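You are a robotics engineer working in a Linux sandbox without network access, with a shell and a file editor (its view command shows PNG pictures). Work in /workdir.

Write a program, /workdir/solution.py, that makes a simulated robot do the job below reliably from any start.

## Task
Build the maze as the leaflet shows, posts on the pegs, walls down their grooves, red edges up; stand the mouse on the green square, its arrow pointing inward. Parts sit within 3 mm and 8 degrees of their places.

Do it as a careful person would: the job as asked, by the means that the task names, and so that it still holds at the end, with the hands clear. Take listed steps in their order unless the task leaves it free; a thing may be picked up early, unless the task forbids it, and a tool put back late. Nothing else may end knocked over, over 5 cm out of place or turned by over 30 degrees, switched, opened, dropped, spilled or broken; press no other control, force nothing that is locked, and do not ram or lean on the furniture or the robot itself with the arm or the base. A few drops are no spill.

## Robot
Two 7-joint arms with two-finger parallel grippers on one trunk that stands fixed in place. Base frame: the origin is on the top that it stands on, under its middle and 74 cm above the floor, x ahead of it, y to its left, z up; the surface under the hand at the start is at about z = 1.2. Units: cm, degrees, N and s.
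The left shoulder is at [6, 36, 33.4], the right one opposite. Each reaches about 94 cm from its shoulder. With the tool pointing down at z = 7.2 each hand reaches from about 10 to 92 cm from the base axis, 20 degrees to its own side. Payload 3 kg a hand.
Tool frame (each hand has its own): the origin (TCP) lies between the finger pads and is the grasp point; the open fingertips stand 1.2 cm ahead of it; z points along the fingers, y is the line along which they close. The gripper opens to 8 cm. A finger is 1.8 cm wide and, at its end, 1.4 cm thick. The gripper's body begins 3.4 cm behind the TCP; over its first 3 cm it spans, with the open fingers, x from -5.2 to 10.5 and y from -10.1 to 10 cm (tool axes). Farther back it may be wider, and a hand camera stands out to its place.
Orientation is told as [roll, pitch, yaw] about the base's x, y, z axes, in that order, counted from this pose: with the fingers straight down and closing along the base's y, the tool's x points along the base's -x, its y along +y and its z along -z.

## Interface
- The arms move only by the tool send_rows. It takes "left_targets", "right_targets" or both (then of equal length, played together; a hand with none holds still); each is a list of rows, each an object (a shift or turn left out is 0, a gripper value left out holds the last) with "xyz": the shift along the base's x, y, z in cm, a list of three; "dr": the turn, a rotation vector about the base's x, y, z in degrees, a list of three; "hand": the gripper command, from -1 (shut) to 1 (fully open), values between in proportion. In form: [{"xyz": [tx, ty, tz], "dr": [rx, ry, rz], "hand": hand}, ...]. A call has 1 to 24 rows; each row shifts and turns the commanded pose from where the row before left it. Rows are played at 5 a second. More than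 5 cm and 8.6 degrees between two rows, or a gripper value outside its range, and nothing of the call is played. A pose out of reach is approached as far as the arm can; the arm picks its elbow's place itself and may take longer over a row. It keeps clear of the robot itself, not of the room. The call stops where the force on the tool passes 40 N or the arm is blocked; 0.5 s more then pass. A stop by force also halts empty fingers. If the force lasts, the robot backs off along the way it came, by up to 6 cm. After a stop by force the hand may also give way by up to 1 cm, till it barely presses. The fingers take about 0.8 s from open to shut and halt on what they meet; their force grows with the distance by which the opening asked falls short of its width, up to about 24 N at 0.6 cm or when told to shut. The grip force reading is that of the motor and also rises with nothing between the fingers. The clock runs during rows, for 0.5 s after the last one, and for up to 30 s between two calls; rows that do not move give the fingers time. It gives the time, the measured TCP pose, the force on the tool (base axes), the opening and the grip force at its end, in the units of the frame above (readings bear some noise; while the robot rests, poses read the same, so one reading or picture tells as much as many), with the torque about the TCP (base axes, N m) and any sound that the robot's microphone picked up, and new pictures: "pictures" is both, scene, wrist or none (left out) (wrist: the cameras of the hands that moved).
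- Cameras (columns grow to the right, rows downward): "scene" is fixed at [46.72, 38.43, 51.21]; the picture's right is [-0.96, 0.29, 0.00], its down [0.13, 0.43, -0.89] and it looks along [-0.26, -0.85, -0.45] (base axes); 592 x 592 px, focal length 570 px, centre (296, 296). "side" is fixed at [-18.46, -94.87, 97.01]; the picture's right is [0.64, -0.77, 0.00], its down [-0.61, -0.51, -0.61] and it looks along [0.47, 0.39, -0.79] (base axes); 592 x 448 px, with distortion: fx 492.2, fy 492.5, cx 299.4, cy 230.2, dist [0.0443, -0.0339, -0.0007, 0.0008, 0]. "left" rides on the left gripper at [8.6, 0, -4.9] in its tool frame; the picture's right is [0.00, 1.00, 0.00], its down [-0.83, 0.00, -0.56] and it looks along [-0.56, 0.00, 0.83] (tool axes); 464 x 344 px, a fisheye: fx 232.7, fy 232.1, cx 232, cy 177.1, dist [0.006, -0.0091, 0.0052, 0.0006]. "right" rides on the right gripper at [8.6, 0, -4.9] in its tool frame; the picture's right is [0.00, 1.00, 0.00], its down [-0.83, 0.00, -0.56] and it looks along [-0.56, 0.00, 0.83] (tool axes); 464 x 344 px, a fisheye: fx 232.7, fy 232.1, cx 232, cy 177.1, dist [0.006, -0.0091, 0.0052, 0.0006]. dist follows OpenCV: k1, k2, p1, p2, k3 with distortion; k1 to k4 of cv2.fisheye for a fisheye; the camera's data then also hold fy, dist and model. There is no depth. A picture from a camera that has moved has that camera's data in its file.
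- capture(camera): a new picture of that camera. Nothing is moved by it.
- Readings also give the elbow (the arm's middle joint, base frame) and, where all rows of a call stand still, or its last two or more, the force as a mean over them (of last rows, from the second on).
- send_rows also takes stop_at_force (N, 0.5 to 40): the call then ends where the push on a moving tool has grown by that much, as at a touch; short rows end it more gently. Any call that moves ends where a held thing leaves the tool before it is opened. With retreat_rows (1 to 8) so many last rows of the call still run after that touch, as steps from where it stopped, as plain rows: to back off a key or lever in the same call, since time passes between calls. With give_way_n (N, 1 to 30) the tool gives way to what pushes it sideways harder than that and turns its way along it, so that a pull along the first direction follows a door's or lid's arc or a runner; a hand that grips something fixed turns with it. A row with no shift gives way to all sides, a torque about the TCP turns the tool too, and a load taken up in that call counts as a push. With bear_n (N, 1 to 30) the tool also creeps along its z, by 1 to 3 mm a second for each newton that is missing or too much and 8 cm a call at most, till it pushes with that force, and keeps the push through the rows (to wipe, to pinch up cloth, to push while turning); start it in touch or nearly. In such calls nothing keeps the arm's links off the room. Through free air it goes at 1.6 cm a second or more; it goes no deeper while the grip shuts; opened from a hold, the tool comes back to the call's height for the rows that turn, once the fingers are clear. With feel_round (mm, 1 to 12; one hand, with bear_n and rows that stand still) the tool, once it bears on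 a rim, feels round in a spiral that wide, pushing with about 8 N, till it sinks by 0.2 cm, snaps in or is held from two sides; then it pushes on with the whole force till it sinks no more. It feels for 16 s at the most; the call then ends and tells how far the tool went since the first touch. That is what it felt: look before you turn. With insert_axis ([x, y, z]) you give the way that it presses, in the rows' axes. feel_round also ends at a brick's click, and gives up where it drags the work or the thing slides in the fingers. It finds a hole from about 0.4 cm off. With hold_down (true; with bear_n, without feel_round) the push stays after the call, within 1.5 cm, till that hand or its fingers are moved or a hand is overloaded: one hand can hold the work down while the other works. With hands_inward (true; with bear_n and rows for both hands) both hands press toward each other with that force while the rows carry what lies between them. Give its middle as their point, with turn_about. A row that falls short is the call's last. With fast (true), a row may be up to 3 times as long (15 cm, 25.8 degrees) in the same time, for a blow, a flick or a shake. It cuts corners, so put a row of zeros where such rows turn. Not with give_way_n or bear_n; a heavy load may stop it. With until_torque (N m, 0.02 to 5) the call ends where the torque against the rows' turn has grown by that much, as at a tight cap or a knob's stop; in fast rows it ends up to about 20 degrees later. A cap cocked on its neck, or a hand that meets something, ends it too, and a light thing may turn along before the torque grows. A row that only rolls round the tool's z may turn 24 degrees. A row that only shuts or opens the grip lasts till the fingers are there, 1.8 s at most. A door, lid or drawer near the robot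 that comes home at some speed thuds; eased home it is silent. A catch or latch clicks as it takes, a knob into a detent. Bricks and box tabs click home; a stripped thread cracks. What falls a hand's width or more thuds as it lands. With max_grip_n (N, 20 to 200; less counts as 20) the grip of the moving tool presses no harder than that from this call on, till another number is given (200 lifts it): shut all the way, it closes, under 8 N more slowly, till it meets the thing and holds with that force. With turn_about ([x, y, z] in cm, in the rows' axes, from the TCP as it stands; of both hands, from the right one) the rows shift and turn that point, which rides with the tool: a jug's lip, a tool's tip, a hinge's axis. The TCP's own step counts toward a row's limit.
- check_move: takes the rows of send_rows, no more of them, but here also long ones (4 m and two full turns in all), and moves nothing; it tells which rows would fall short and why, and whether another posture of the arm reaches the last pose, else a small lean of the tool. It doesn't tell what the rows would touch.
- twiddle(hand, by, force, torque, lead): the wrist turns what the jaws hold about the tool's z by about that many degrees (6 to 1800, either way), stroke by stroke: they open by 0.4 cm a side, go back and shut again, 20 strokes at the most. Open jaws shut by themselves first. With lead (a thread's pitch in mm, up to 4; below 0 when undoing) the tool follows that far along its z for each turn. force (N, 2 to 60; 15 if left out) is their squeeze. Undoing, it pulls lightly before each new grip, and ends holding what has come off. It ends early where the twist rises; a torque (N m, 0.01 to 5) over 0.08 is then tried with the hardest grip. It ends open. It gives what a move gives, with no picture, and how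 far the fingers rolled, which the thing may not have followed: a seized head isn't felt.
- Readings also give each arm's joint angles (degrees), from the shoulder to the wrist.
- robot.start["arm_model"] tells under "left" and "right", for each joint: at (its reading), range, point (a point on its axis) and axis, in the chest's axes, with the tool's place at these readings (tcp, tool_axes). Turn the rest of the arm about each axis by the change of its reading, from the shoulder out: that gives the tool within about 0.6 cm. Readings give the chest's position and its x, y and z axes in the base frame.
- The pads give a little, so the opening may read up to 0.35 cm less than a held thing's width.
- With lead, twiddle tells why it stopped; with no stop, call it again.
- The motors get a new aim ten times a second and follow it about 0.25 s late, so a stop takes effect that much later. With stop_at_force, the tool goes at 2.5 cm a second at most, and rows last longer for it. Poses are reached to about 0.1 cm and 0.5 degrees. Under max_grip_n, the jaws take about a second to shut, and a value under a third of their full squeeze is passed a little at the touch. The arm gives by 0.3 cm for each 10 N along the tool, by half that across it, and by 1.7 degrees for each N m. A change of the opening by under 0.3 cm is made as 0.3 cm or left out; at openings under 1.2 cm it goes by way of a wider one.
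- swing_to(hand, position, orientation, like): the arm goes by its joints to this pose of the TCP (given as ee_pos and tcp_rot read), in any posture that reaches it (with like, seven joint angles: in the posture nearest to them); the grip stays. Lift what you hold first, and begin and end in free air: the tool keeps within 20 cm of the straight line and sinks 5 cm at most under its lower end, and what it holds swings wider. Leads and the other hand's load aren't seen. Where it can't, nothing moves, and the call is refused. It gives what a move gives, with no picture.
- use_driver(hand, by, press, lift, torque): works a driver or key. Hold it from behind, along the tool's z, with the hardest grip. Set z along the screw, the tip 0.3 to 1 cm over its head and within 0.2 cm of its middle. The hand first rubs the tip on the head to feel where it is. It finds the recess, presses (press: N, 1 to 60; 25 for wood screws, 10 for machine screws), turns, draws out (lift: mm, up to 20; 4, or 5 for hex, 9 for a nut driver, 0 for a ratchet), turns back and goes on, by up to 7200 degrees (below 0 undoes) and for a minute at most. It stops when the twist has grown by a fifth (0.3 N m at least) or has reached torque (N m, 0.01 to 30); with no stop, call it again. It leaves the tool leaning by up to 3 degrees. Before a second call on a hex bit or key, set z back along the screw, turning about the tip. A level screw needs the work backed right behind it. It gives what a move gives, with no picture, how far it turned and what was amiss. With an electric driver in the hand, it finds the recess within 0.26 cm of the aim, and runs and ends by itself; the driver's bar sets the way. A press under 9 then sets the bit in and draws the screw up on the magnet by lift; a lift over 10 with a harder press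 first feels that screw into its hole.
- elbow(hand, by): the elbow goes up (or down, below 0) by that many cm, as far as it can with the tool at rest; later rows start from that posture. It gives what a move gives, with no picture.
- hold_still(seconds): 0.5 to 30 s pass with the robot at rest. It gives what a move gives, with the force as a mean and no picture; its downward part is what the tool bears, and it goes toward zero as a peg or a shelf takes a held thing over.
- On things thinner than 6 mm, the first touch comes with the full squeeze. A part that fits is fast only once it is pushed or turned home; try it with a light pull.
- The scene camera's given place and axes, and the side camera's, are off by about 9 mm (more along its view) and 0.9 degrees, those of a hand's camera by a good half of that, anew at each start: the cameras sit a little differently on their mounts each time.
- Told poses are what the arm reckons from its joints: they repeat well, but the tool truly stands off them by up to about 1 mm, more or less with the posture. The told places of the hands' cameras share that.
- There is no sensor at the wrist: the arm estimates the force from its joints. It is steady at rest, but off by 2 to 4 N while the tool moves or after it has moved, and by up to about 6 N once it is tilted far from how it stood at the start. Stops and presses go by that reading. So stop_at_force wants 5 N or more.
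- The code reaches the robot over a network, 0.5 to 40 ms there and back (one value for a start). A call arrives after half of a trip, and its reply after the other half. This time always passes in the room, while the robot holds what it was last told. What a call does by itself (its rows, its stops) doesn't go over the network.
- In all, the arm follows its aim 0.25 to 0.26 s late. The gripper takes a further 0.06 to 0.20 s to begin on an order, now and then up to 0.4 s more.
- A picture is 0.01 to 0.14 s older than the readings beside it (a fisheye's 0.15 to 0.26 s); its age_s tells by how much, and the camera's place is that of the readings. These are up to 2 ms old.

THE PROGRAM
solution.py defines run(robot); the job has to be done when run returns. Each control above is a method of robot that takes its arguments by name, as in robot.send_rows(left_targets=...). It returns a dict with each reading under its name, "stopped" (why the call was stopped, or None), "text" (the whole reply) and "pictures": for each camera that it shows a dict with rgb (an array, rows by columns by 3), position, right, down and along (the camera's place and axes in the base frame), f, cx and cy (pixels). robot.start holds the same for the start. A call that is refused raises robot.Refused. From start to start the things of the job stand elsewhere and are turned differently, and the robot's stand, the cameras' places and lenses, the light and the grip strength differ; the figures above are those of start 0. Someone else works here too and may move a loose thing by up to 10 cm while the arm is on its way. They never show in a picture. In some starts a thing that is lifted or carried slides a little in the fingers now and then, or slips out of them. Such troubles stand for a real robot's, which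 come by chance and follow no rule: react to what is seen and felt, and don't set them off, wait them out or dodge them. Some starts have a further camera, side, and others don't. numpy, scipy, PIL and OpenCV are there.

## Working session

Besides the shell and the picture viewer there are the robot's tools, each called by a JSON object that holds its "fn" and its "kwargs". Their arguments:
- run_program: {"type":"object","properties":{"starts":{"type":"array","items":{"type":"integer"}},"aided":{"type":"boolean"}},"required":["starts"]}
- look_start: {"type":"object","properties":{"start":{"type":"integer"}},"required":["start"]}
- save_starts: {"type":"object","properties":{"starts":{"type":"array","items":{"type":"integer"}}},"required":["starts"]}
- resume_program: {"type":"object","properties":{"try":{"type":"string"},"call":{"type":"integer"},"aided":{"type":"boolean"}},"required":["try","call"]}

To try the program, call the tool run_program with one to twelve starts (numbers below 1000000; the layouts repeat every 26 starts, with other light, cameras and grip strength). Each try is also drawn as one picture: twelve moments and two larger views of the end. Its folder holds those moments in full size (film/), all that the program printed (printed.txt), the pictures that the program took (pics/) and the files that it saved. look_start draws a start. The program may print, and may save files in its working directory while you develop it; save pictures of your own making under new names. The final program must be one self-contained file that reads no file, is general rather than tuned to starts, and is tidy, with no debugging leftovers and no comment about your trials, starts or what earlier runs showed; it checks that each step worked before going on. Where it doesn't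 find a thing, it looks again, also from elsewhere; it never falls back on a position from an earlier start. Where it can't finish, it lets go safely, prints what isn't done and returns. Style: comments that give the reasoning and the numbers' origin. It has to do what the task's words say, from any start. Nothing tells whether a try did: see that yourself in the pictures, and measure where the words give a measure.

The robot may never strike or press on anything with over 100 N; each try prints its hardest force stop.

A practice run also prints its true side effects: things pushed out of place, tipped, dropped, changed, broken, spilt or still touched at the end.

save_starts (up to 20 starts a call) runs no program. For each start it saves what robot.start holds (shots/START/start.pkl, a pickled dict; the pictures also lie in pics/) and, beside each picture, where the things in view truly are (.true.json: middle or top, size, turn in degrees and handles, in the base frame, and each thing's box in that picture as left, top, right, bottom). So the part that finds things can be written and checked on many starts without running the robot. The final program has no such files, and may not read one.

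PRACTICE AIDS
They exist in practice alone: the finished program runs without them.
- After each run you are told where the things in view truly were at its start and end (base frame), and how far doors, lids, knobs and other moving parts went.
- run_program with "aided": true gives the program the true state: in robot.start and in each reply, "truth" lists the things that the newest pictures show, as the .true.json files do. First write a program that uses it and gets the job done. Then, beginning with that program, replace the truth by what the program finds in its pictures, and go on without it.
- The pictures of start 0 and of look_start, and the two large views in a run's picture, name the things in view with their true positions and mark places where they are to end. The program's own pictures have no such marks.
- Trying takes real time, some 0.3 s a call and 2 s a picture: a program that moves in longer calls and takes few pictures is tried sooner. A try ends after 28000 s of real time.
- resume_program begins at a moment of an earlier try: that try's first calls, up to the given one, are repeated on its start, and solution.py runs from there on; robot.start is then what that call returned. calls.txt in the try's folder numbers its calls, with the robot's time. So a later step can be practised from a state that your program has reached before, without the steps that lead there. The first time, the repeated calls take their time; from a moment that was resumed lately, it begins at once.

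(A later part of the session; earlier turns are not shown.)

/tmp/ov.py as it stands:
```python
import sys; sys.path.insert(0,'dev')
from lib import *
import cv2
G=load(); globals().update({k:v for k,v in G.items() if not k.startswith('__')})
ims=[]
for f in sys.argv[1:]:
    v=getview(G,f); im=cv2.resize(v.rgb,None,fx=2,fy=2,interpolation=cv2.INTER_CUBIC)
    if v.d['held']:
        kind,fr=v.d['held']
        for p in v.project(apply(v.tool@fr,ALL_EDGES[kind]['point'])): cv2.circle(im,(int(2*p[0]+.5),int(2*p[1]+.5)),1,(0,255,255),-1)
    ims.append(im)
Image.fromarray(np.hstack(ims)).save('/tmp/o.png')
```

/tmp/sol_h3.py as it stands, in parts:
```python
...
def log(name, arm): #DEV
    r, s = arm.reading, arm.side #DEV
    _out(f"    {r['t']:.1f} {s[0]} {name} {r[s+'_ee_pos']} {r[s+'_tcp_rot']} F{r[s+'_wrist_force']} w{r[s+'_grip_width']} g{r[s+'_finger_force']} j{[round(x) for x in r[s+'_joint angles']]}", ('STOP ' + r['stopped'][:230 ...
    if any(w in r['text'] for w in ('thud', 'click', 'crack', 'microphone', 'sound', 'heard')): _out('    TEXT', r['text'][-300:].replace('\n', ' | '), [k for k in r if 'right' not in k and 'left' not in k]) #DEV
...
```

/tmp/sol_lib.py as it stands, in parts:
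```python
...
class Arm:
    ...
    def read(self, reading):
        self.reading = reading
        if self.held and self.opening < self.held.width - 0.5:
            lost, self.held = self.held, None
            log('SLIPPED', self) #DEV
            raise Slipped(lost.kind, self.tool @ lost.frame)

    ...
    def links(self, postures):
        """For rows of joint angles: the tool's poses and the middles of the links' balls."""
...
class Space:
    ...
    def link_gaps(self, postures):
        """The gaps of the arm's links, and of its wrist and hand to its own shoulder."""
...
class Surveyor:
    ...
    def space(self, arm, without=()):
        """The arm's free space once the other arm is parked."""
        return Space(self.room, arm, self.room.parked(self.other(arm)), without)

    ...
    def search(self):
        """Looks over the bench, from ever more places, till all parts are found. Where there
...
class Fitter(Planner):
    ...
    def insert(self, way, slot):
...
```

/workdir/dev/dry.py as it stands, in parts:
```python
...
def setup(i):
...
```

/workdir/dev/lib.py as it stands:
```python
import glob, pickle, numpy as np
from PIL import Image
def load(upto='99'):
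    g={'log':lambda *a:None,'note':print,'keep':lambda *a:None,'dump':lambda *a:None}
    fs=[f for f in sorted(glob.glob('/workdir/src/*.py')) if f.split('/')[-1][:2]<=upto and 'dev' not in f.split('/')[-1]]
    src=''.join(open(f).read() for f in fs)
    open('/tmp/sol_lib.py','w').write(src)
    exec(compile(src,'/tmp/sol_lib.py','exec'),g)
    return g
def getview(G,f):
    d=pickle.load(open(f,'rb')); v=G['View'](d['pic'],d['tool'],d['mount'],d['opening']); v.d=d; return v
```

```bash
cd /workdir && n=$(grep -n "PUT AWAY right wall" runs/035_start153/log.txt | head -1 | cut -d: -f1); sed -n "$((n-22)),$((n+62))p" runs/035_start153/log.txt | cut -c1-235
```

```text
    562.2 r rows [22.08, 8.06, 7.13] [-0.2, -9.9, -90.0] F[-2.1, 2.3, 1.6] w0.96 g28.0 j[8, 40, 60, 132, -53, 50, -163] 
  # view v071 cpu 45
  # held [-0.02  0.05 -0.04  0.05  0.01  0.04] 0.79 0.79 
  # engaged? [-0.02  0.07  3.12 -0.14 -0.07  0.05]
    567.8 r rows [22.04, 8.05, 4.3] [-0.2, -10.0, -90.0] F[0.4, 3.3, 1.5] w0.96 g27.7 j[11, 43, 56, 131, -57, 49, -161] 
    569.0 r rows [22.06, 8.06, 4.04] [-0.2, -10.0, -90.0] F[0.6, 2.7, 1.0] w0.96 g27.7 j[11, 43, 55, 131, -57, 48, -160] STOP stopped in row 4 (right hand): the force on the tool changed by as much as was asked; the commanded pose now 
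  # seated [0.056 0.029 0.025]
    570.0 r rows [22.06, 8.06, 4.04] [-0.2, -9.9, -90.0] F[0.5, 2.8, 1.2] w1.66 g0.0 j[11, 43, 55, 131, -57, 48, -160] 
    571.3 r rows [22.06, 8.06, 9.55] [-0.1, -9.6, -89.6] F[-1.6, 3.1, 0.7] w1.66 g0.0 j[4, 37, 64, 133, -50, 52, -165] 
  # view v072 cpu 46
  # sight board 0.79 [ 0.005  0.135 -0.015 -0.12   0.183 -0.062]
  # result ('wall', (1, 0), (2, 0)) [ 0.    0.01 -0.   -0.03  0.03 -0.02] 0.76 True
  # PLAN ('wall', (2, 0), (3, 0)) right wall [ 8.3 21.2  1.8] ([-1.8, 0.0, 2.8], [0.0, 1.0, 0.0], -22, 0, 40) 4.29 relay
    586.0 r rows [22.06, 8.05, 9.51] [-0.1, -9.7, -89.6] F[-1.7, 2.9, 0.6] w4.96 g0.0 j[4, 37, 64, 133, -50, 52, -165] 
    592.5 r swing(1) [6.78, 20.19, 9.28] [-0.2, -21.8, 73.6] F[-2.2, 2.5, 0.7] w4.96 g0.1 j[23, 50, 64, 128, -96, 40, 80] 
  # view v073 cpu 58
  #   seen wall [ 8.35 21.09 -0.  ] 32.5 0.62
  # again [-0.03 -0.11 -0.   -0.    0.   -0.47] 0.62
    594.5 r rows [6.8, 20.23, 6.01] [0.0, -22.2, 72.6] F[-0.9, 2.3, 1.4] w4.96 g0.0 j[26, 53, 59, 126, -101, 40, 84] 
    596.5 r rows [6.78, 20.15, 2.86] [0.0, -22.2, 72.7] F[-2.4, 2.8, 0.7] w4.96 g0.0 j[29, 56, 56, 124, -106, 40, 87] 
    598.0 r rows [6.82, 20.11, 2.89] [0.3, -22.1, 72.9] F[-1.6, 1.5, 0.7] w0.96 g28.2 j[28, 56, 56, 125, -106, 39, 87] 
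    599.5 r rows [6.86, 20.08, 9.25] [0.1, -21.8, 73.0] F[-0.8, 2.6, -0.3] w0.96 g27.7 j[23, 49, 64, 128, -96, 40, 80] 
  # PUT AWAY right wall
    609.6 r swing(1) [30.35, 9.09, 14.88] [-17.4, 14.6, 122.5] F[-0.4, 1.7, 0.2] w0.96 g28.2 j[5, 22, 61, 134, -64, 46, -11] 
    613.5 r swing(0) [49.24, -23.85, 12.46] [10.8, -12.7, -172.7] F[-1.1, 4.6, 1.0] w0.96 g27.9 j[-33, 18, 50, 136, -29, 51, -149] 
    615.6 r swing(0) [46.08, -42.42, 9.28] [0.3, -22.1, 179.7] F[-1.8, 4.7, 0.4] w0.96 g28.0 j[-49, 18, 40, 139, -19, 51, -173] 
  # view v074 cpu 66
  # held [ 2.7  -0.15  0.22 -0.04 -0.46  0.05] 0.36 0.56 SLID
    620.6 r rows [48.86, -42.83, 4.19] [-0.3, -21.3, -179.7] F[-1.9, 3.2, 0.5] w0.96 g27.7 j[-45, 29, 34, 132, -27, 48, -169] 
    623.5 r rows [49.0, -42.99, 3.45] [0.0, -21.0, -179.7] F[-1.1, 4.4, -1.1] w0.96 g28.5 j[-40, 29, 30, 132, -26, 46, -170] STOP stopped in row 8 (right hand): the arm was blocked (forearm on something outside); the commanded pose is 
  # FAULT the right arm was blocked on its way down
    624.8 r rows [48.95, -42.98, 9.29] [0.0, -21.0, -179.7] F[-1.7, 4.2, 0.0] w0.96 g28.0 j[-44, 20, 35, 134, -19, 52, -175] 
  # PUT AWAY right wall
    633.0 r swing(0) [47.64, -39.46, 9.15] [-0.1, -21.5, -135.3] F[0.0, 2.2, -0.2] w0.96 g28.1 j[-40, 17, 38, 140, -36, 48, -197] 
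  # view v075 cpu 73
  # held [-0.23 -0.03 -2.1  -0.01  9.18  0.01] 0.38 0.67 SLID
    636.4 r rows [47.92, -39.21, 5.43] [-0.1, -30.8, -134.9] F[-1.0, 3.8, 1.3] w0.96 g28.4 j[-33, 27, 34, 133, -43, 58, -190] 
    639.3 r rows [47.99, -39.16, 3.66] [-0.1, -30.7, -134.9] F[-1.4, 2.3, 1.0] w0.96 g28.2 j[-32, 30, 32, 132, -45, 57, -188] 
  # set down [ 0.033  0.    -0.317]
    640.2 r rows [48.0, -39.16, 3.66] [-0.1, -30.7, -134.9] F[-1.4, 2.3, 1.1] w1.66 g0.1 j[-32, 30, 32, 132, -45, 57, -188] 
    641.5 r rows [47.92, -39.14, 9.2] [-0.1, -30.7, -134.9] F[-1.1, 2.7, -0.6] w1.66 g0.0 j[-34, 21, 37, 134, -38, 60, -194] 
  # PLAN ('wall', (2, 0), (3, 0)) right wall [ 44.3 -42.5   1.8] ([0.0, 0.0, 2.8], [0.0, 1.0, 0.0], 0, 0, 0) 0.49 direct short 0.0
    643.0 r rows [47.93, -39.12, 9.17] [-0.1, -30.7, -134.9] F[-1.1, 2.7, -0.7] w1.95 g0.0 j[-34, 21, 36, 134, -38, 60, -194] 
    647.1 r swing(0) [44.39, -42.52, 9.31] [0.1, -0.1, 44.7] F[-1.5, 4.0, 0.4] w1.95 g0.0 j[-29, 5, 18, 158, -5, 17, -51] 
  # view v076 cpu 74
  #   seen wall [ 46.6  -40.31  -0.  ] 45.4 1.0
  # again [-0.  0. -0.  0. -0.  0.] 1.0
  # FAULT the wall has been moved
  # PLAN ('wall', (2, 0), (3, 0)) right wall [ 46.6 -40.3   1.8] ([0.0, 0.0, 2.8], [0.0, 1.0, 0.0], 0, 0, 0) 0.86 direct short 0.0
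    649.5 r rows [44.39, -42.51, 9.3] [0.1, -0.1, 44.8] F[-1.4, 3.9, 0.4] w1.95 g0.0 j[-29, 5, 18, 158, -5, 17, -51] 
    654.2 r swing(0) [46.62, -40.32, 9.35] [-0.2, 0.1, -134.5] F[-1.2, 1.3, 0.1] w1.95 g0.1 j[34, 9, -36, 154, 16, 20, 117] 
  # view v077 cpu 74
  #   seen wall [ 46.7  -40.41  -0.  ] 45.2 1.0
  # again [ 0.  0. -0. -0.  0.  0.] 1.0
    656.2 r rows [46.71, -40.37, 5.99] [0.1, -0.3, -135.0] F[-1.6, 1.9, 1.1] w1.95 g0.1 j[28, 16, -28, 152, 28, 16, 109] 
    658.1 r rows [46.71, -40.46, 2.81] [0.1, 0.4, -134.9] F[-2.2, 3.0, 1.3] w1.95 g0.1 j[20, 22, -18, 150, 38, 11, 101] 
    659.2 r rows [46.71, -40.46, 2.81] [0.1, 0.4, -134.9] F[-2.1, 2.9, 1.4] w0.96 g27.8 j[20, 22, -18, 150, 38, 11, 101] 
    660.8 r rows [46.65, -40.4, 9.32] [0.1, -0.3, -134.9] F[-1.4, 4.0, 0.6] w0.96 g27.9 j[35, 9, -37, 154, 16, 20, 118] 
    663.8 r swing(5) [54.31, -12.79, 23.12] [17.0, -17.3, -17.3] F[-0.8, 0.5, -1.0] w0.96 g28.1 j[48, 0, -22, 145, 5, 11, 36] 
    666.2 r swing(0) [21.91, -3.31, 10.57] [0.2, 0.0, 90.0] F[-1.3, 1.8, 1.4] w0.96 g28.1 j[63, -1, 1, 163, 1, 18, -26] 
  # view v078 cpu 74
  # held [ 0.02  0.14 -0.02  0.02 -0.2   0.08] 0.85 0.85 
  # sight board 0.95 [ 0.053  0.034 -0.024 -0.049 -0.081  0.019]
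    668.4 r rows [21.97, -3.32, 8.09] [-0.3, 0.1, 90.4] F[-1.6, 3.1, 1.6] w0.96 g27.7 j[63, 4, 0, 162, -1, 13, -25] 
    669.1 r rows [22.08, -3.32, 7.89] [-0.3, 0.1, 89.8] F[-1.2, 2.8, 0.6] w0.96 g28.2 j[63, 5, 0, 162, -2, 13, -25] 
    669.9 r rows [21.97, -3.27, 7.89] [0.2, 0.1, 89.9] F[-1.4, 1.9, 0.5] w0.96 g27.9 j[63, 5, 1, 162, 0, 13, -26] 
    670.6 r rows [22.08, -3.26, 7.88] [0.2, 0.1, 89.8] F[-1.5, 1.9, 0.2] w0.96 g28.2 j[63, 5, 1, 162, 0, 13, -26] 
    672.3 r rows [22.08, -3.3, 7.16] [0.2, 0.1, 89.9] F[-1.0, 3.0, 0.6] w0.96 g27.9 j[63, 7, 1, 162, 0, 12, -26] 
  # view v079 cpu 75
  # held [-0.03  0.13 -0.   -0.   -0.    0.01] 0.68 0.68 
  # engaged? [-0.05 -0.07  3.19  0.24  0.18 -0.22]
    678.1 r rows [22.06, -3.31, 4.38] [-0.2, 0.2, 89.9] F[-1.9, 1.9, 2.0] w0.96 g28.5 j[64, 13, 0, 160, -2, 7, -24] 
    679.4 r rows [22.06, -3.29, 4.02] [-0.2, 0.2, 89.8] F[-1.6, 2.1, 1.8] w0.96 g27.5 j[64, 14, 0, 160, -2, 6, -24] STOP stopped in row 4 (right hand): the force on the tool changed by as much as was asked; the commanded pose now lies 
  # seated [ 0.045 -0.033  0.04 ]
    680.3 r rows [22.08, -3.24, 4.01] [-0.2, 0.2, 89.8] F[-1.2, 2.2, 1.8] w1.66 g0.1 j[64, 14, 0, 160, -2, 6, -24] 
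    681.6 r rows [22.07, -3.29, 9.53] [-0.2, 0.2, 89.8] F[-1.8, 2.3, -1.2] w1.66 g0.0 j[63, 1, 1, 162, -1, 16, -25] 
  # view v080 cpu 75
  # sight board 0.85 [ 0.037  0.01  -0.     0.011 -0.078 -0.106]
  # result ('wall', (2, 0), (3, 0)) [ 0.1  -0.03  0.    0.06  0.2  -0.11] 0.88 True
  # PLAN ('mouse', (0.5, 0.5)) right mouse [ 11.4 -18.5   1.1] ([-1.5, 0.0, 2.2], [1.0, -0.0, 0.0], -10, 0, 0) 3.57 direct short 0.0
    685.0 r rows [22.07, -3.28, 9.51] [-0.2, 0.2, 89.8] F[-1.9, 2.3, -1.1] w6.69 g0.1 j[63, 1, 1, 162, -1, 16, -25] 
    687.7 r swing(11) [33.34, 4.56, 20.92] [26.2, -23.2, -1.2] F[-1.1, 2.5, 1.7] w6.69 g0.0 j[60, 2, 11, 150, 71, -12, -8] 
    690.1 r swing(0) [11.4, -18.43, 8.84] [0.1, -10.2, -59.0] F[-0.6, 2.2, 0.8] w6.69 g0.0 j[52, 10, 39, 161, 150, -23, -1] 
  # view v081 cpu 76
  #   seen mouse [ 11.45 -18.47  -0.  ] 30.7 0.82
```

```bash
cd /workdir && OMP_NUM_THREADS=1 python /tmp/ov.py runs/035_start153/v073.pkl runs/035_start153/v074.pkl; cat > /tmp/g1.py <<'E'
import sys; sys.path.insert(0,'dev')
from dry import *
P=setup(23); arm=P.arms[0]; sp=P.space(arm)
print(P.room.board[:2,3])
for q in ([-49, 18, 40, 139, -19, 51, -173],[-45, 29, 34, 132, -27, 48, -169],[-40, 29, 30, 132, -26, 46, -170]):
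    q=np.array([q],float); m=arm.links(q)[1][0]
    print(sp.link_gaps(q), (m[:,1]-Arm.LINK_RADII).round(1)); print(m.round(1).tolist())
E
OMP_NUM_THREADS=1 python /tmp/g1.py; grep "leaflet" runs/035_start153/log.txt; grep -l blocked runs/0[23]*/log.txt | xargs grep -c "was blocked (" 
```

```text
[36.45  1.4 ]
[2.16147074] [-47.8 -40.5 -39.4 -42.  -51.2 -51.9 -50.1 -55.4 -44.8 -47.1 -44.8 -46.4
 -37.2]
[[45.8, -43.0, 31.6], [45.1, -36.0, 31.9], [40.6, -35.9, 39.8], [37.5, -38.5, 45.9], [34.4, -45.2, 52.6], [30.5, -45.9, 59.6], [20.4, -44.4, 61.5], [19.4, -49.7, 60.4], [21.3, -39.1, 62.6], [10.5, -41.1, 54.3], [8.4, -38.8, 44.8], [0.7, -40.6, 33.4], [11.3, -31.4, 33.4]]
[-1.03694089] [-49.9 -42.7 -42.  -45.  -54.5 -55.6 -53.5 -58.6 -48.4 -49.6 -46.1 -46.8
 -36.9]
[[48.6, -45.1, 26.9], [47.3, -38.2, 27.4], [43.1, -38.5, 35.4], [40.4, -41.5, 41.5], [37.9, -48.5, 48.1], [34.3, -49.6, 55.2], [24.3, -47.8, 57.7], [23.0, -52.9, 56.2], [25.7, -42.7, 59.2], [13.6, -43.6, 52.6], [10.1, -40.1, 43.9], [1.1, -41.0, 33.4], [11.0, -31.1, 33.4]]
[-0.00909268] [-49.  -41.8 -41.  -43.9 -53.3 -54.4 -52.4 -57.6 -47.2 -48.9 -45.7 -47.2
 -36.4]
[[48.6, -44.2, 26.2], [47.3, -37.3, 26.6], [43.3, -37.5, 34.7], [40.8, -40.4, 40.9], [38.5, -47.3, 47.7], [35.1, -48.4, 54.9], [25.2, -46.7, 57.6], [24.0, -51.9, 56.2], [26.4, -41.5, 58.9], [14.2, -42.9, 52.6], [10.5, -39.7, 43.9], [1.5, -41.4, 33.4], [10.5, -30.6, 33.4]]
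  # leaflet [17.79  0.15  0.   -0.   -0.    0.21] 1.0
runs/020_start26/log.txt:6
runs/020_start42/log.txt:2
runs/020_start43/log.txt:0
runs/021_start21/log.txt:10
runs/023_start57/log.txt:0
runs/023_start62/log.txt:0
runs/023_start63/log.txt:0
runs/023_start66/log.txt:0
runs/023_start68/log.txt:0
runs/023_start71/log.txt:0
runs/023_start75/log.txt:2
runs/025_start57/log.txt:0
runs/027_start100/log.txt:0
runs/027_start102/log.txt:0
runs/027_start79/log.txt:0
runs/027_start81/log.txt:0
runs/027_start83/log.txt:0
runs/027_start85/log.txt:0
runs/027_start86/log.txt:0
runs/027_start94/log.txt:0
runs/027_start96/log.txt:0
runs/027_start97/log.txt:0
runs/034_start106/log.txt:0
runs/034_start109/log.txt:0
runs/034_start115/log.txt:0
runs/034_start118/log.txt:0
runs/034_start120/log.txt:0
runs/034_start121/log.txt:0
runs/034_start122/log.txt:0
runs/034_start123/log.txt:0
runs/034_start146/log.txt:0
runs/035_start130/log.txt:0
runs/035_start131/log.txt:0
runs/035_start133/log.txt:0
runs/035_start134/log.txt:0
runs/035_start137/log.txt:0
runs/035_start139/log.txt:0
runs/035_start142/log.txt:0
runs/035_start143/log.txt:0
runs/035_start145/log.txt:0
runs/035_start150/log.txt:0
runs/035_start153/log.txt:1
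runs/035_start155/log.txt:0
```

View /tmp/o.png

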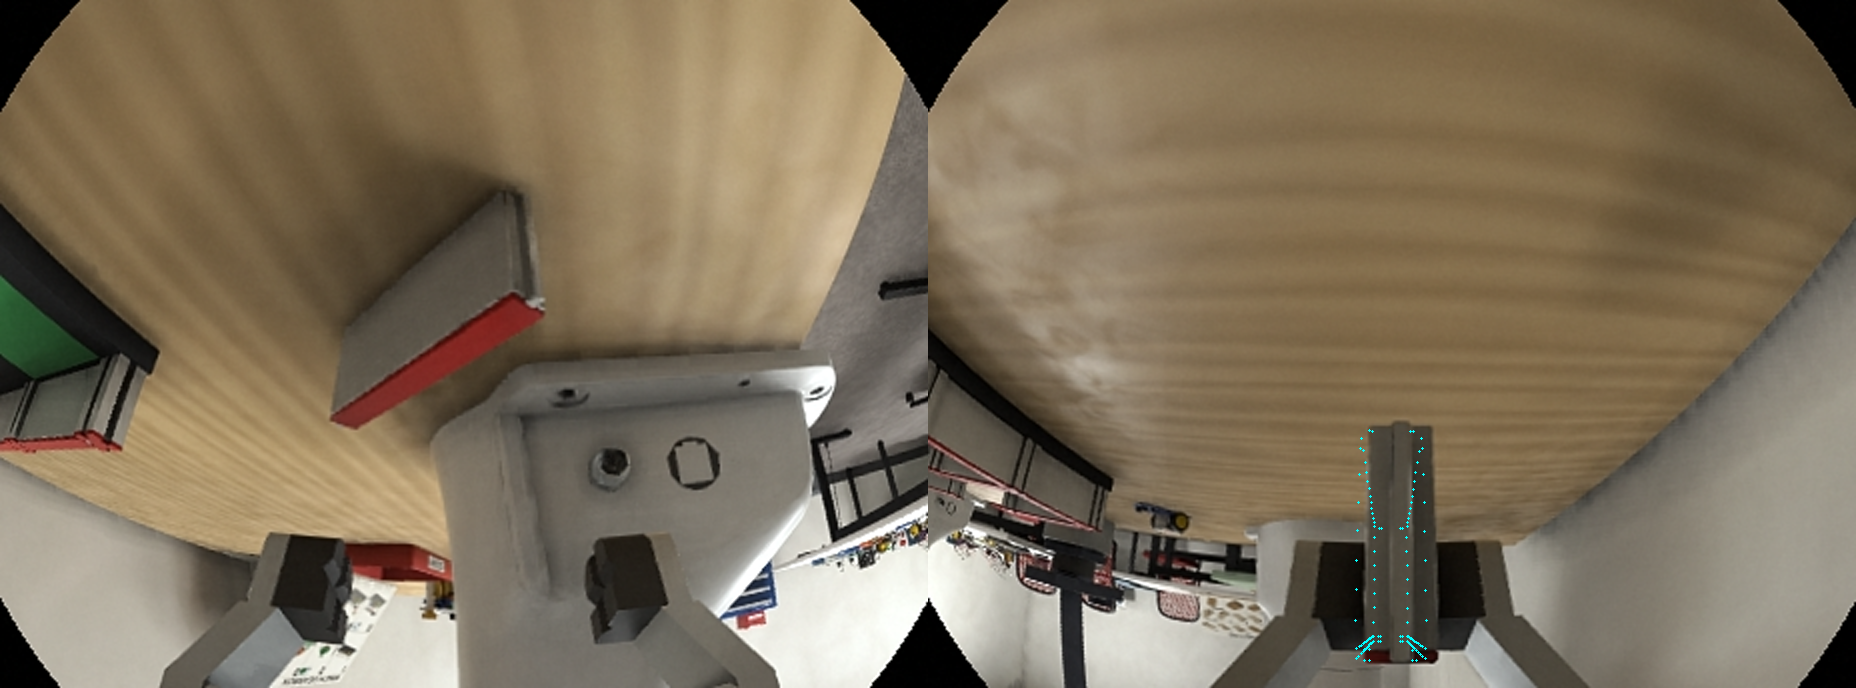

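```bash
cd /workdir && python - <<'E'
import re,glob
for d in sorted(glob.glob('runs/02[3-9]*')+glob.glob('runs/03[0-5]*')):
    try: L=open(d+'/log.txt').read().split('\n')
    except: continue
    g=None
    for l in L:
        if 'PLAN' in l: m=re.search(r"\) (right|left) (\w+) \[([^\]]*)\] (.*)",l); g=m and (m.group(2),m.group(3).split()[2],m.group(4)[:60])
        if 'SLID' in l and g and g[1] in('1.8','1.1'): print(d[5:],g[0],g[2][1:16],g[2].split('],')[-1][:12],re.sub(' +',' ',l[8:]))
E
grep "was blocked (" runs/023_start75/log.txt | cut -c1-220
```

```text
023_start66 post [0.0, 0.0, 3.0]  60, -4, -32  [ 0.4 0.07 -0.18 -0. 0.08 0.03] 0.04 0.3 SLID
023_start71 wall [0.0, 0.0, 2.8]  0, 0, 0) 0.  [-0.32 0.04 -0.14 0.11 2.95 -0.27] 0.64 0.81 SLID
023_start71 wall [-1.8, 0.0, 2.8  -22, 0, -25  [-7.600e-01 -4.000e-02 -1.400e-01 0.000e+00 1.114e+01 1.000e-02] 0.1 0.55 SLID
023_start71 wall [3.6, 0.0, 2.9]  48, 0, 0) 5  [-0.56 0.03 0.17 -0. 10.51 -0.03] 0.66 0.93 SLID
027_start102 post [0.0, 0.0, 2.8]  24, 0, 0) 1  [ 0.04 0.01 -1.13 -0.03 -2.92 0.02] 0.12 0.97 SLID
027_start78 wall [0.0, 0.0, 2.8]  0, 0, 0) 0.  [-0.12 0.15 -1.9 0.17 -0.9 -0.26] 0.19 0.7 SLID
027_start78 mouse [0.0, 0.0, 1.5]  -10, 0, 0)   [-0.17 0.36 -0.25 -5.4 0.01 -0.02] 0.25 0.85 SLID
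027_start83 post [0.0, 0.0, 2.8]  -10, 0, 0)   [ 0.18 0.16 -1.7 -0.01 -0.68 -0.01] 0.21 0.74 SLID
027_start86 post [0.0, 0.0, 2.8]  -10, 0, 0)   [-0.15 0.11 -0.85 0.06 -0.85 -0.03] 0.12 0.65 SLID
027_start94 post [0.0, 0.0, 2.9]  48, 0, -10)  [ 8.300e-01 7.000e-02 -1.430e+00 -1.000e-02 -1.128e+01 -2.000e-02] 0.48 1.0 SLID
027_start96 mouse [0.0, 0.0, 1.5]  -10, 0, 0)   [-0.11 0.45 -0.14 1.34 -0.03 -0.05] 0.69 0.85 SLID
027_start97 wall [3.9, 0.0, 3.0]  60, 0, 0) 6  [-0.44 0.06 -0.34 0.01 5.72 0.33] 0.75 0.93 SLID
032_start81 mouse [-1.5, 0.0, 2.1  0, 0, 0) 0.  [-0.01 -0.59 -1.26 -6.94 0.05 0.03] 0.11 0.79 SLID
032_start81 mouse [-1.5, 0.0, 2.2  -10, 0, 0)   [ 0.08 -0.41 -0.24 -2.09 0.04 0.02] 0.63 0.86 SLID
032_start81 mouse [-1.5, 0.0, 2.2  -10, 0, 0)   [ 0.07 -0.58 -0.86 -1.92 0.02 0.01] 0.16 0.81 SLID
032_start81 mouse [-1.5, 0.0, 2.2  -10, 0, 0)   [ 0.09 -0.4 -0.34 -6.01 0.03 0.06] 0.5 0.83 SLID
034_start106 post [0.0, 0.0, 2.8]  0, 0, 0) 0.  [ 0.11 0.1 -0.99 -0.08 -0.62 0.01] 0.37 1.0 SLID
034_start106 wall [0.0, 0.0, 2.8]  24, 0, 0) 1  [ 0.67 0.17 -1.25 -0.01 -8.96 -0.09] 0.22 0.94 SLID
034_start106 wall [4.4, 0.0, 2.9]  48, 0, 3) 4  [-0.4 0.23 -0.29 -0.05 7.67 -0.56] 0.62 0.85 SLID
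034_start106 wall [3.9, 0.0, 3.0]  60, 0, 0) 6  [ 0.33 0.14 -0.82 -0.01 -5.24 0.06] 0.38 0.97 SLID
034_start115 post [0.0, 0.0, 2.8]  0, 0, 0) 0.  [-0.21 0.06 -0.78 0.02 1.79 -0.04] 0.16 0.83 SLID
034_start115 wall [0.0, 0.0, 2.8]  12, 0, 0) 1  [-0.3 0.02 -0.08 -0.08 0.14 0.02] 0.52 0.93 SLID
034_start121 post [0.0, 0.0, 2.8]  12, 0, 0) 0  [-0.01 0.08 -1.48 -0.01 -3.16 -0. ] 0.05 0.9 SLID
034_start121 post [0.0, 0.0, 2.8]  0, 0, 0) 0.  [ 0.01 0.02 -0.8 -0.03 0.99 0.02] 0.34 1.0 SLID
034_start123 wall [3.9, 0.0, 3.0]  60, 0, 0) 6  [-0.1 0.04 -0.45 -0.02 -0.71 0.47] 0.56 0.87 SLID
034_start146 wall [3.9, 0.0, 3.0]  60, 0, 0) 7  [-0.22 0.06 -0.46 0.01 -0.14 0.37] 0.53 0.76 SLID
034_start146 wall [3.9, 0.0, 3.0]  60, 0, 0) 7  [ 0.08 0.05 -0.29 -0.02 -1.84 -0.07] 0.78 0.94 SLID
034_start45 wall [1.8, 0.0, 2.8]  12, 0, 0) 4  [ 0.43 0.13 -2.34 -0. -10. -0.11] 0.17 0.85 SLID
035_start131 post [0.0, 0.0, 2.8]  24, 0, 0) 1  [ 0.18 0.13 -0.94 0.09 0.23 -0.01] 0.31 0.89 SLID
035_start133 mouse [-1.5, 0.0, 2.2  -10, 0, 0)   [-0. 0.25 -0.29 3.83 0.06 0.04] 0.58 0.84 SLID
035_start153 wall [-1.8, 0.0, 2.8  -22, 0, 40)  [ 2.7 -0.15 0.22 -0.04 -0.46 0.05] 0.36 0.56 SLID
035_start153 wall [-1.8, 0.0, 2.8  -22, 0, 40)  [-0.23 -0.03 -2.1 -0.01 9.18 0.01] 0.38 0.67 SLID
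035_start155 wall [3.6, 0.0, 2.9]  48, 0, 0) 8  [-0.1 0.16 -0.11 -0.01 3.22 -0.08] 0.61 0.9 SLID
    677.9 r rows [44.45, -46.87, 6.83] [0.3, -21.8, -179.9] F[1.7, -1.4, -2.1] w0.96 g29.2 j[-51, 20, 35, 140, -24, 48, -176] STOP stopped in row 4 (right hand): the arm was blocked (forearm on something outside); the co
    682.6 r rows [44.69, -46.99, 4.39] [0.9, -21.3, -180.0] F[2.4, -1.5, -2.3] w0.96 g28.9 j[-49, 24, 32, 139, -29, 45, -172] STOP stopped in row 20 (right hand): the arm was blocked (forearm on something outside); the c
```

```bash
cd /workdir && wc -l src/*.py && ls runs | tail -20 && cat src/00_head.py src/05_dev.py src/10_geometry.py src/20_kit.py
```

```text
    11 src/00_head.py
    22 src/05_dev.py
    96 src/10_geometry.py
   220 src/20_kit.py
   178 src/30_view.py
   290 src/40_arm.py
   250 src/50_room.py
   230 src/60_sight.py
   274 src/70_survey.py
   363 src/80_plan.py
   391 src/90_work.py
  2325 total
034_start121
034_start122
034_start123
034_start127
034_start146
034_start45
035_start130
035_start131
035_start133
035_start134
035_start137
035_start139
035_start142
035_start143
035_start145
035_start150
035_start153
035_start155
036_start155
037_start155
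"""Builds the leaflet's maze and stands the mouse on its green square.

Everything is found with the hands' cameras, by fitting the kit's edges to their pictures.
The board also serves to calibrate these cameras. For each slot, in the leaflet's order,
the program picks the part, arm and grip that leave most room, takes the part by its top,
measures part and board in one picture just over the slot, lowers it by feel, and
measures the result. A part that no grip takes straight to its slot is first set down
at a handier spot, or pushed there. One that was moved or has fallen is searched for;
if it lies on its side, the other hand takes it over to stand it up again.
"""

import pickle as _pickle, time as _time #DEV
_N=[0]; _T0=_time.process_time(); _F=[] #DEV
def _out(*a): #DEV
    if not _F: _F.append(open('log.txt','w')) #DEV
    print(*a, file=_F[0], flush=True) #DEV
def note(*a): _out('  #', *a) #DEV
def log(name, arm): #DEV
    r, s = arm.reading, arm.side #DEV
    _out(f"    {r['t']:.1f} {s[0]} {name} {r[s+'_ee_pos']} {r[s+'_tcp_rot']} F{r[s+'_wrist_force']} w{r[s+'_grip_width']} g{r[s+'_finger_force']} j{[round(x) for x in r[s+'_joint angles']]}", ('STOP ' + r['stopped'][:230]) if r['stopped'] else '') #DEV
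    if any(w in r['text'] for w in ('thud', 'click', 'crack', 'microphone', 'sound', 'heard')): _out('    TEXT', r['text'][-300:].replace('\n', ' | '), [k for k in r if 'right' not in k and 'left' not in k]) #DEV
def keep(view, picture, arm): #DEV
    _N[0] += 1 #DEV
    _pickle.dump({'pic': picture, 'tool': view.tool, 'mount': view.mount, 'opening': view.opening, 'side': arm.side, 'held': arm.held and (arm.held.kind, arm.held.frame), 'reading': {k: v for k, v in arm.reading.items() if k != 'pictures'}}, open(f'v{_N[0]:03d}.pkl', 'wb')) #DEV
    _out(f'  # view v{_N[0]:03d} cpu {_time.process_time()-_T0:.0f}') #DEV
def dump(name, *a): #DEV
    _pickle.dump([[{'pic': {'rgb': v.rgb, 'f': v.focal[0], 'fy': v.focal[1], 'cx': v.centre[0], 'cy': v.centre[1], 'dist': list(v.lens[-2::-1])}, 'tool': v.tool, 'mount': v.mount, 'opening': v.opening} for v in a[0]], *a[1:]], open(f'{name}{_N[0]:03d}.pkl', 'wb')) #DEV
import faulthandler as _fh, signal as _sig #DEV
_W=open('watchdog.txt','w') if __name__!='devlib' else None #DEV
_fh.dump_traceback_later(5400, exit=True, file=_W) #DEV
def _cpu(*a): raise RuntimeError('cpu watchdog') #DEV
try: _sig.signal(_sig.SIGPROF,_cpu); _sig.setitimer(_sig.ITIMER_PROF,2000) #DEV
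except Exception as _e: print('no cpu watchdog',_e) #DEV
import contextlib
import functools
import itertools

import cv2
import numpy as np
from scipy.optimize import least_squares
from scipy.spatial.transform import Rotation


# ---------------------------------------------------------------------------
# Poses: 4 x 4 matrices; lengths in cm, angles in degrees
# ---------------------------------------------------------------------------

def pose(rotation=np.eye(3), place=(0, 0, 0)):
    matrix = np.eye(4)
    matrix[:3, :3], matrix[:3, 3] = rotation, place
    return matrix


def shift(x=0.0, y=0.0, z=0.0):
    return pose(place=(x, y, z))


def turn(axis, angle):
    return pose(Rotation.from_euler(axis, angle, degrees=True).as_matrix())


def inv(matrix):
    return pose(matrix[:3, :3].T, -matrix[:3, :3].T @ matrix[:3, 3])


def apply(matrix, points):
    return np.asarray(points, float) @ matrix[:3, :3].T + matrix[:3, 3]


def twist(six):
    """The pose of a shift (3 numbers) and a rotation vector (3 numbers)."""
    return pose(Rotation.from_rotvec(six[3:], degrees=True).as_matrix(), six[:3])


def untwist(matrix):
    return np.r_[matrix[:3, 3], Rotation.from_matrix(matrix[:3, :3]).as_rotvec(degrees=True)]


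def angle_between(first, second):
    return norm(untwist(inv(first) @ second)[3:])


def flat(x, y, yaw, z=0.0):
    """An upright pose."""
    return shift(x, y, z) @ turn('z', yaw)


def yaw_of(matrix):
    return np.degrees(np.arctan2(matrix[1, 0], matrix[0, 0]))


def norm(vector):
    return np.linalg.norm(vector, axis=-1)


def apart(first, second):
    """The level distance between two poses."""
    return norm(first[:2, 3] - second[:2, 3])


DOWN = pose(np.diag([-1.0, 1.0, -1.0]))  # the tool at roll = pitch = yaw = 0


class Boxes:
    """A set of boxes, each given as (pose, lowest corner, highest corner)."""

    def __init__(self, boxes):
        self.list = list(boxes)
        frames = [inv(frame @ pose(place=np.add(low, high) / 2)) for frame, low, high in self.list]
        self.frames = np.reshape(frames, (-1, 4, 4))
        self.half = np.reshape([np.subtract(high, low) / 2 for _, low, high in self.list], (-1, 3))

    def _local(self, points):
        stacked = points @ self.frames[:, :3, :3].reshape(-1, 3).T
        return stacked.reshape(points.shape[:-1] + (len(self.list), 3)) + self.frames[:, :3, 3]

    def distance(self, points):
        """From each point to the nearest box (below 0 inside one)."""
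        beyond = np.abs(self._local(points)) - self.half
        signed = norm(np.maximum(beyond, 0)) + np.minimum(beyond.max(-1), 0)
        return signed.min(-1, initial=np.inf)

    def hide(self, eye, points, grow):
        """Which points lie behind a box; a box that holds the point itself does not count."""
        start, end, half = self._local(eye), self._local(points), self.half + grow
        with np.errstate(divide='ignore', invalid='ignore'):
            first, second = (-half - start) / (end - start), (half - start) / (end - start)
        enter, leave = np.minimum(first, second).max(-1), np.maximum(first, second).min(-1)
        return ((enter < leave) & (leave > 0) & (leave < 1)).any(-1)


# ---------------------------------------------------------------------------
# The kit, as measured in calibrated close-ups
# ---------------------------------------------------------------------------
# A part's frame lies in the middle of its foot, z up, x along a wall or along
# the mouse's arrow. The board's frame lies on the table under its middle, with
# x away from the open side.

PITCH = 9.6       # from peg to peg
FLOOR = 1.2       # the board's top over the table
HEIGHT = 3.6      # of posts and walls
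PEG = (0.25, 2.2)  # half width, height
CAP = 0.16        # how far the red reaches down the sides
HALF = {'post': (0.8, 0.8), 'wall': (4.25, 0.5), 'mouse': (2.85, 2.3)}  # with tongues and wheels
TALL = {'post': HEIGHT, 'wall': HEIGHT, 'mouse': 2.1}
WALL_BODY = 3.9   # half length of a wall without its tongues
SQUARE = 3.9      # half side of the green and of the chequered square
# The block between the mouse's wheels bears a white label with the arrow.
BLOCK_AT, BLOCK_HALF = -1.49, 1.18
ARROW = [(-2.28, -0.26), (-1.66, -0.26), (-1.66, -0.74), (-0.78, 0), (-1.66, 0.74), (-1.66, 0.26), (-2.28, 0.26)]
# Its blue circuit board: the left half of the outline, and the heights of its faces.
PLATE, PLATE_FACES = [(-2.79, 1.95), (1.12, 1.95), (2.3, 1.47), (2.8, 0.57)], (0.19, 0.34)
AXLE, HUB = np.array([BLOCK_AT, 0, 1.06]), 0.69  # the middle between the wheels; a yellow hub's radius
ALIKE = {'post': (0, 90, 180, 270), 'wall': (0, 180), 'mouse': (0,)}  # turns that change nothing

# The leaflet's steps 2 to 6. A node is (column, row), counted as in its plan
# "from above": column 0 to 4 from the left, row 0 to 3 from the open side.
LEAFLET = [
    [('post', (column, row)) for row in (2, 1) for column in (1, 2, 3)],
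    [('wall', (3, 2), (3, 3)), ('wall', (2, 2), (3, 2)), ('wall', (2, 1), (2, 2))],
    [('wall', (1, 1), (1, 2)), ('wall', (1, 0), (1, 1)), ('wall', (3, 1), (4, 1))],
    [('wall', (1, 0), (2, 0)), ('wall', (2, 0), (3, 0)), ('wall', (3, 0), (4, 0))],
    [('mouse', (0.5, 0.5))],
]
# What its step 1 shows as standing already: the rim's posts and three of its sides.
RIM = ([('post', (column, row)) for column in range(5) for row in range(4)
        if column in (0, 4) or row in (0, 3)]
       + [('wall', (column, 3), (column + 1, 3)) for column in range(4)]
       + [('wall', (column, row), (column, row + 1)) for column in (0, 4) for row in range(3)])
GREEN_CELL, CHEQUERED_CELL = (0.5, 0.5), (3.5, 2.5)


def node(column, row):
    return np.array([(row - 1.5) * PITCH, (2 - column) * PITCH, FLOOR])


def seat(slot):
    """Where the part of a slot stands, in the board's frame."""
    ends = [node(*end) for end in slot[1:]]
    along = ends[-1] - ends[0]
    return pose(place=np.mean(ends, 0)) @ turn('z', np.degrees(np.arctan2(along[1], along[0])))


def box_of(kind, frame):
    half_x, half_y = HALF[kind]
    return frame, (-half_x, -half_y, 0), (half_x, half_y, TALL[kind])


def solids(kind, frame):
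    """A part as boxes; the mouse's are its circuit board with the chips, and its block with the wheels."""
    if kind != 'mouse':
        return [box_of(kind, frame)]
    half_x, half_y = HALF[kind]
    return [(frame, (-half_x, -2, 0), (half_x, 2, 0.7)),
            (frame, (BLOCK_AT - BLOCK_HALF, -half_y, 0), (BLOCK_AT + BLOCK_HALF, half_y, TALL[kind]))]


def cloud(kind):
    """Points about 0.25 cm apart all through a part."""
    return np.vstack([list(itertools.product(*(np.linspace(a, b, int((b - a) / 0.25) + 2) for a, b in zip(low, high))))
                      for _, low, high in solids(kind, np.eye(4))])


CLOUD = {kind: cloud(kind) for kind in HALF}
X, Y, Z, NONE = *np.eye(3), np.zeros(3)


def middle_of(kind, frame):
    return apply(frame, TALL[kind] / 2 * Z)


def nearest_alike(kind, frame, other):
    """Of the poses in which a part looks as it does at frame, the one turned least from other."""
    return min((frame @ turn('z', angle) for angle in ALIKE[kind]), key=lambda each: angle_between(each, other))


def laid_flat(kind, frame, floor=0.0):
    """The nearest pose in which a part rests squarely on a floor; a wall does not stand on its tongue."""
    normals = [sign * axis for axis in (X, Y, Z)[kind == 'wall':] for sign in (1, -1)]
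    up = max((frame[:3, :3] @ normal for normal in normals), key=lambda normal: normal[2])
    level = pose(Rotation.align_vectors([Z], [up])[0].as_matrix() @ frame[:3, :3])
    x, y, _ = middle_of(kind, frame) - middle_of(kind, level)
    return shift(x, y, floor - apply(level, CLOUD[kind])[:, 2].min()) @ level


# What falls across an edge: redness, green or yellow, blueness, whiteness; or the shade changes either way.
RED, PRINT, BLUE, PALE, SHADE = range(5)
EDGE = np.dtype([('point', float, 3), ('along', float, 3), ('out', float, 3),
                 ('front', float, 3), ('back', float, 3), ('channel', int)])


def edge(middle, along, offsets, out, front, back, channel):
    """Samples of an edge. The channel's value falls toward out; the edge shows
    where the face with normal front looks at the camera and back does not."""
    return np.array([(middle + offset * along, along, out, front, back, channel)
                     for offset in offsets], EDGE)


def moved(edges, frame):
    result = edges.copy()
    result['point'] = apply(frame, edges['point'])
    for field in ('along', 'out', 'front', 'back'):
        result[field] = edges[field] @ frame[:3, :3].T
    return result


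def sides(kind):
    """A part's four sides: normal, direction, distance, and where to sample
    them, clear of the corners, the grooves and the tongues."""
    for sign in (1, -1):
        if kind == 'post':
            legs = (-0.62, -0.5, -0.38, 0.38, 0.5, 0.62)
            yield sign * X, Y, HALF[kind][0], legs
            yield sign * Y, X, HALF[kind][1], legs
        else:
            yield sign * X, Y, WALL_BODY, (-0.36, -0.3, 0.3, 0.36)
            yield sign * Y, X, HALF[kind][1], np.linspace(-3.6, 3.6, 13)


def cap_edges(kind):
    """The outline of a part's red cap."""
    edges = []
    for normal, along, reach, offsets in sides(kind):
        top = normal * reach + HEIGHT * Z
        edges.append(edge(top, along, offsets, normal + Z, Z, normal, RED))
        edges.append(edge(top - CAP * Z, along, offsets, normal - Z, normal, NONE, RED))
    return np.concatenate(edges)


def body_edges(kind):
    """The outline of a part's white body: its foot and its upright corners."""
    edges = []
    for normal, along, reach, offsets in sides(kind):
        edges.append(edge(normal * reach, along, offsets, normal - Z, normal, NONE, PALE))
        width = WALL_BODY if kind == 'wall' and along is X else HALF[kind][1]
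        for side in (along, -along):
            edges.append(edge(normal * reach + side * width, Z, np.linspace(0.3, 3.0, 7),
                              normal + side, normal, side, PALE))
    return np.concatenate(edges)


def shade_edges(kind):
    """The same edges for a part that lies anyhow: they show as soon as one of their two faces does."""
    edges = body_edges(kind)
    edges['channel'] = SHADE
    foot = edges[edges['back'].any(1) == 0]
    foot['front'], foot['back'] = -Z, foot['front'].copy()
    edges['back'][edges['front'][:, 1] != 0] = NONE
    return np.concatenate([edges, foot])


def square_edges(middle, half, count, channel=PRINT):
    offsets = np.linspace(0.3 - half, half - 0.3, count)
    return [edge(middle + out * half, np.cross(Z, out), offsets, out, Z, NONE, channel)
            for out in (X, -X, Y, -Y)]


def polygon_edges(corners, front, channel, spacing):
    """The edges of a patch whose corners run anticlockwise round its normal front."""
    edges = []
    for first, second in zip(corners, np.roll(corners, -1, 0)):
        length = norm(second - first)
        along, count = (second - first) / length, int(max(length - 0.5, 0) / spacing / 2)
        edges.append(edge((first + second) / 2, along, np.arange(-count, count + 1) * spacing, np.cross(along, front), front, NONE, channel))
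    return edges


def label_edges():
    """The outlines of the mouse's label and of its arrow."""
    top = TALL['mouse'] * Z
    return np.concatenate(square_edges(BLOCK_AT * X + top, BLOCK_HALF, 7, PALE)
                          + polygon_edges(np.c_[ARROW, np.zeros(len(ARROW))] + top, Z, RED, 0.2))


def chassis_edges():
    """The outlines of the mouse's hubs and of its circuit board, clear of its wheels and its block."""
    clockwise, edges = PLATE + [(x, -y) for x, y in PLATE[::-1]], []
    hub = HUB * np.array([np.cos(angle) * Z + np.sin(angle) * X for angle in np.radians(np.arange(0, 360, 20))])
    for height, sign in zip(PLATE_FACES, (-1, 1)):
        rim = np.concatenate(polygon_edges(np.c_[clockwise, np.full(len(clockwise), height)][::-sign], sign * Z, BLUE, 0.3))
        x = rim['point'][:, 0] - BLOCK_AT
        rim = rim[(x > BLOCK_HALF) | (x < -BLOCK_HALF) & (sign < 0)]
        # Its sides are blue too, so an edge shows where just one of its two faces does.
        rim['back'], rim['out'] = rim['out'], rim['out'] + sign * Z
        twin = rim.copy()
        twin['front'], twin['back'] = rim['back'], rim['front']
        edges += [rim, twin] + polygon_edges(AXLE + sign * HALF['mouse'][1] * Y + hub[::sign], sign * Y, PRINT, 1)
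    return np.concatenate(edges)


def board_edges():
    """The edges that are fixed to the board: the rim's caps and the printed squares."""
    edges = []
    for slot in RIM:
        cap = moved(cap_edges(slot[0]), seat(slot))
        neighbours = Boxes(box_of(other[0], seat(other)) for other in RIM if other != slot)
        edges.append(cap[neighbours.distance(cap['point']) > 0.11])
    edges += square_edges(node(*GREEN_CELL), SQUARE, 12)
    for i, j in itertools.product(range(4), repeat=2):
        if (i + j) % 2 == 0:
            middle = node(*CHEQUERED_CELL) + np.array([i - 1.5, j - 1.5, 0]) * SQUARE / 2
            edges += square_edges(middle, SQUARE / 4, 3)
    return np.concatenate(edges)


TOP_EDGES = {'post': cap_edges('post'), 'wall': cap_edges('wall'), 'mouse': label_edges()}
ALL_EDGES, FALLEN_EDGES = ({kind: np.concatenate([top, chassis_edges() if kind == 'mouse' else lower_edges(kind)])
                            for kind, top in TOP_EDGES.items()} for lower_edges in (body_edges, shade_edges))
BOARD_EDGES = board_edges()
```

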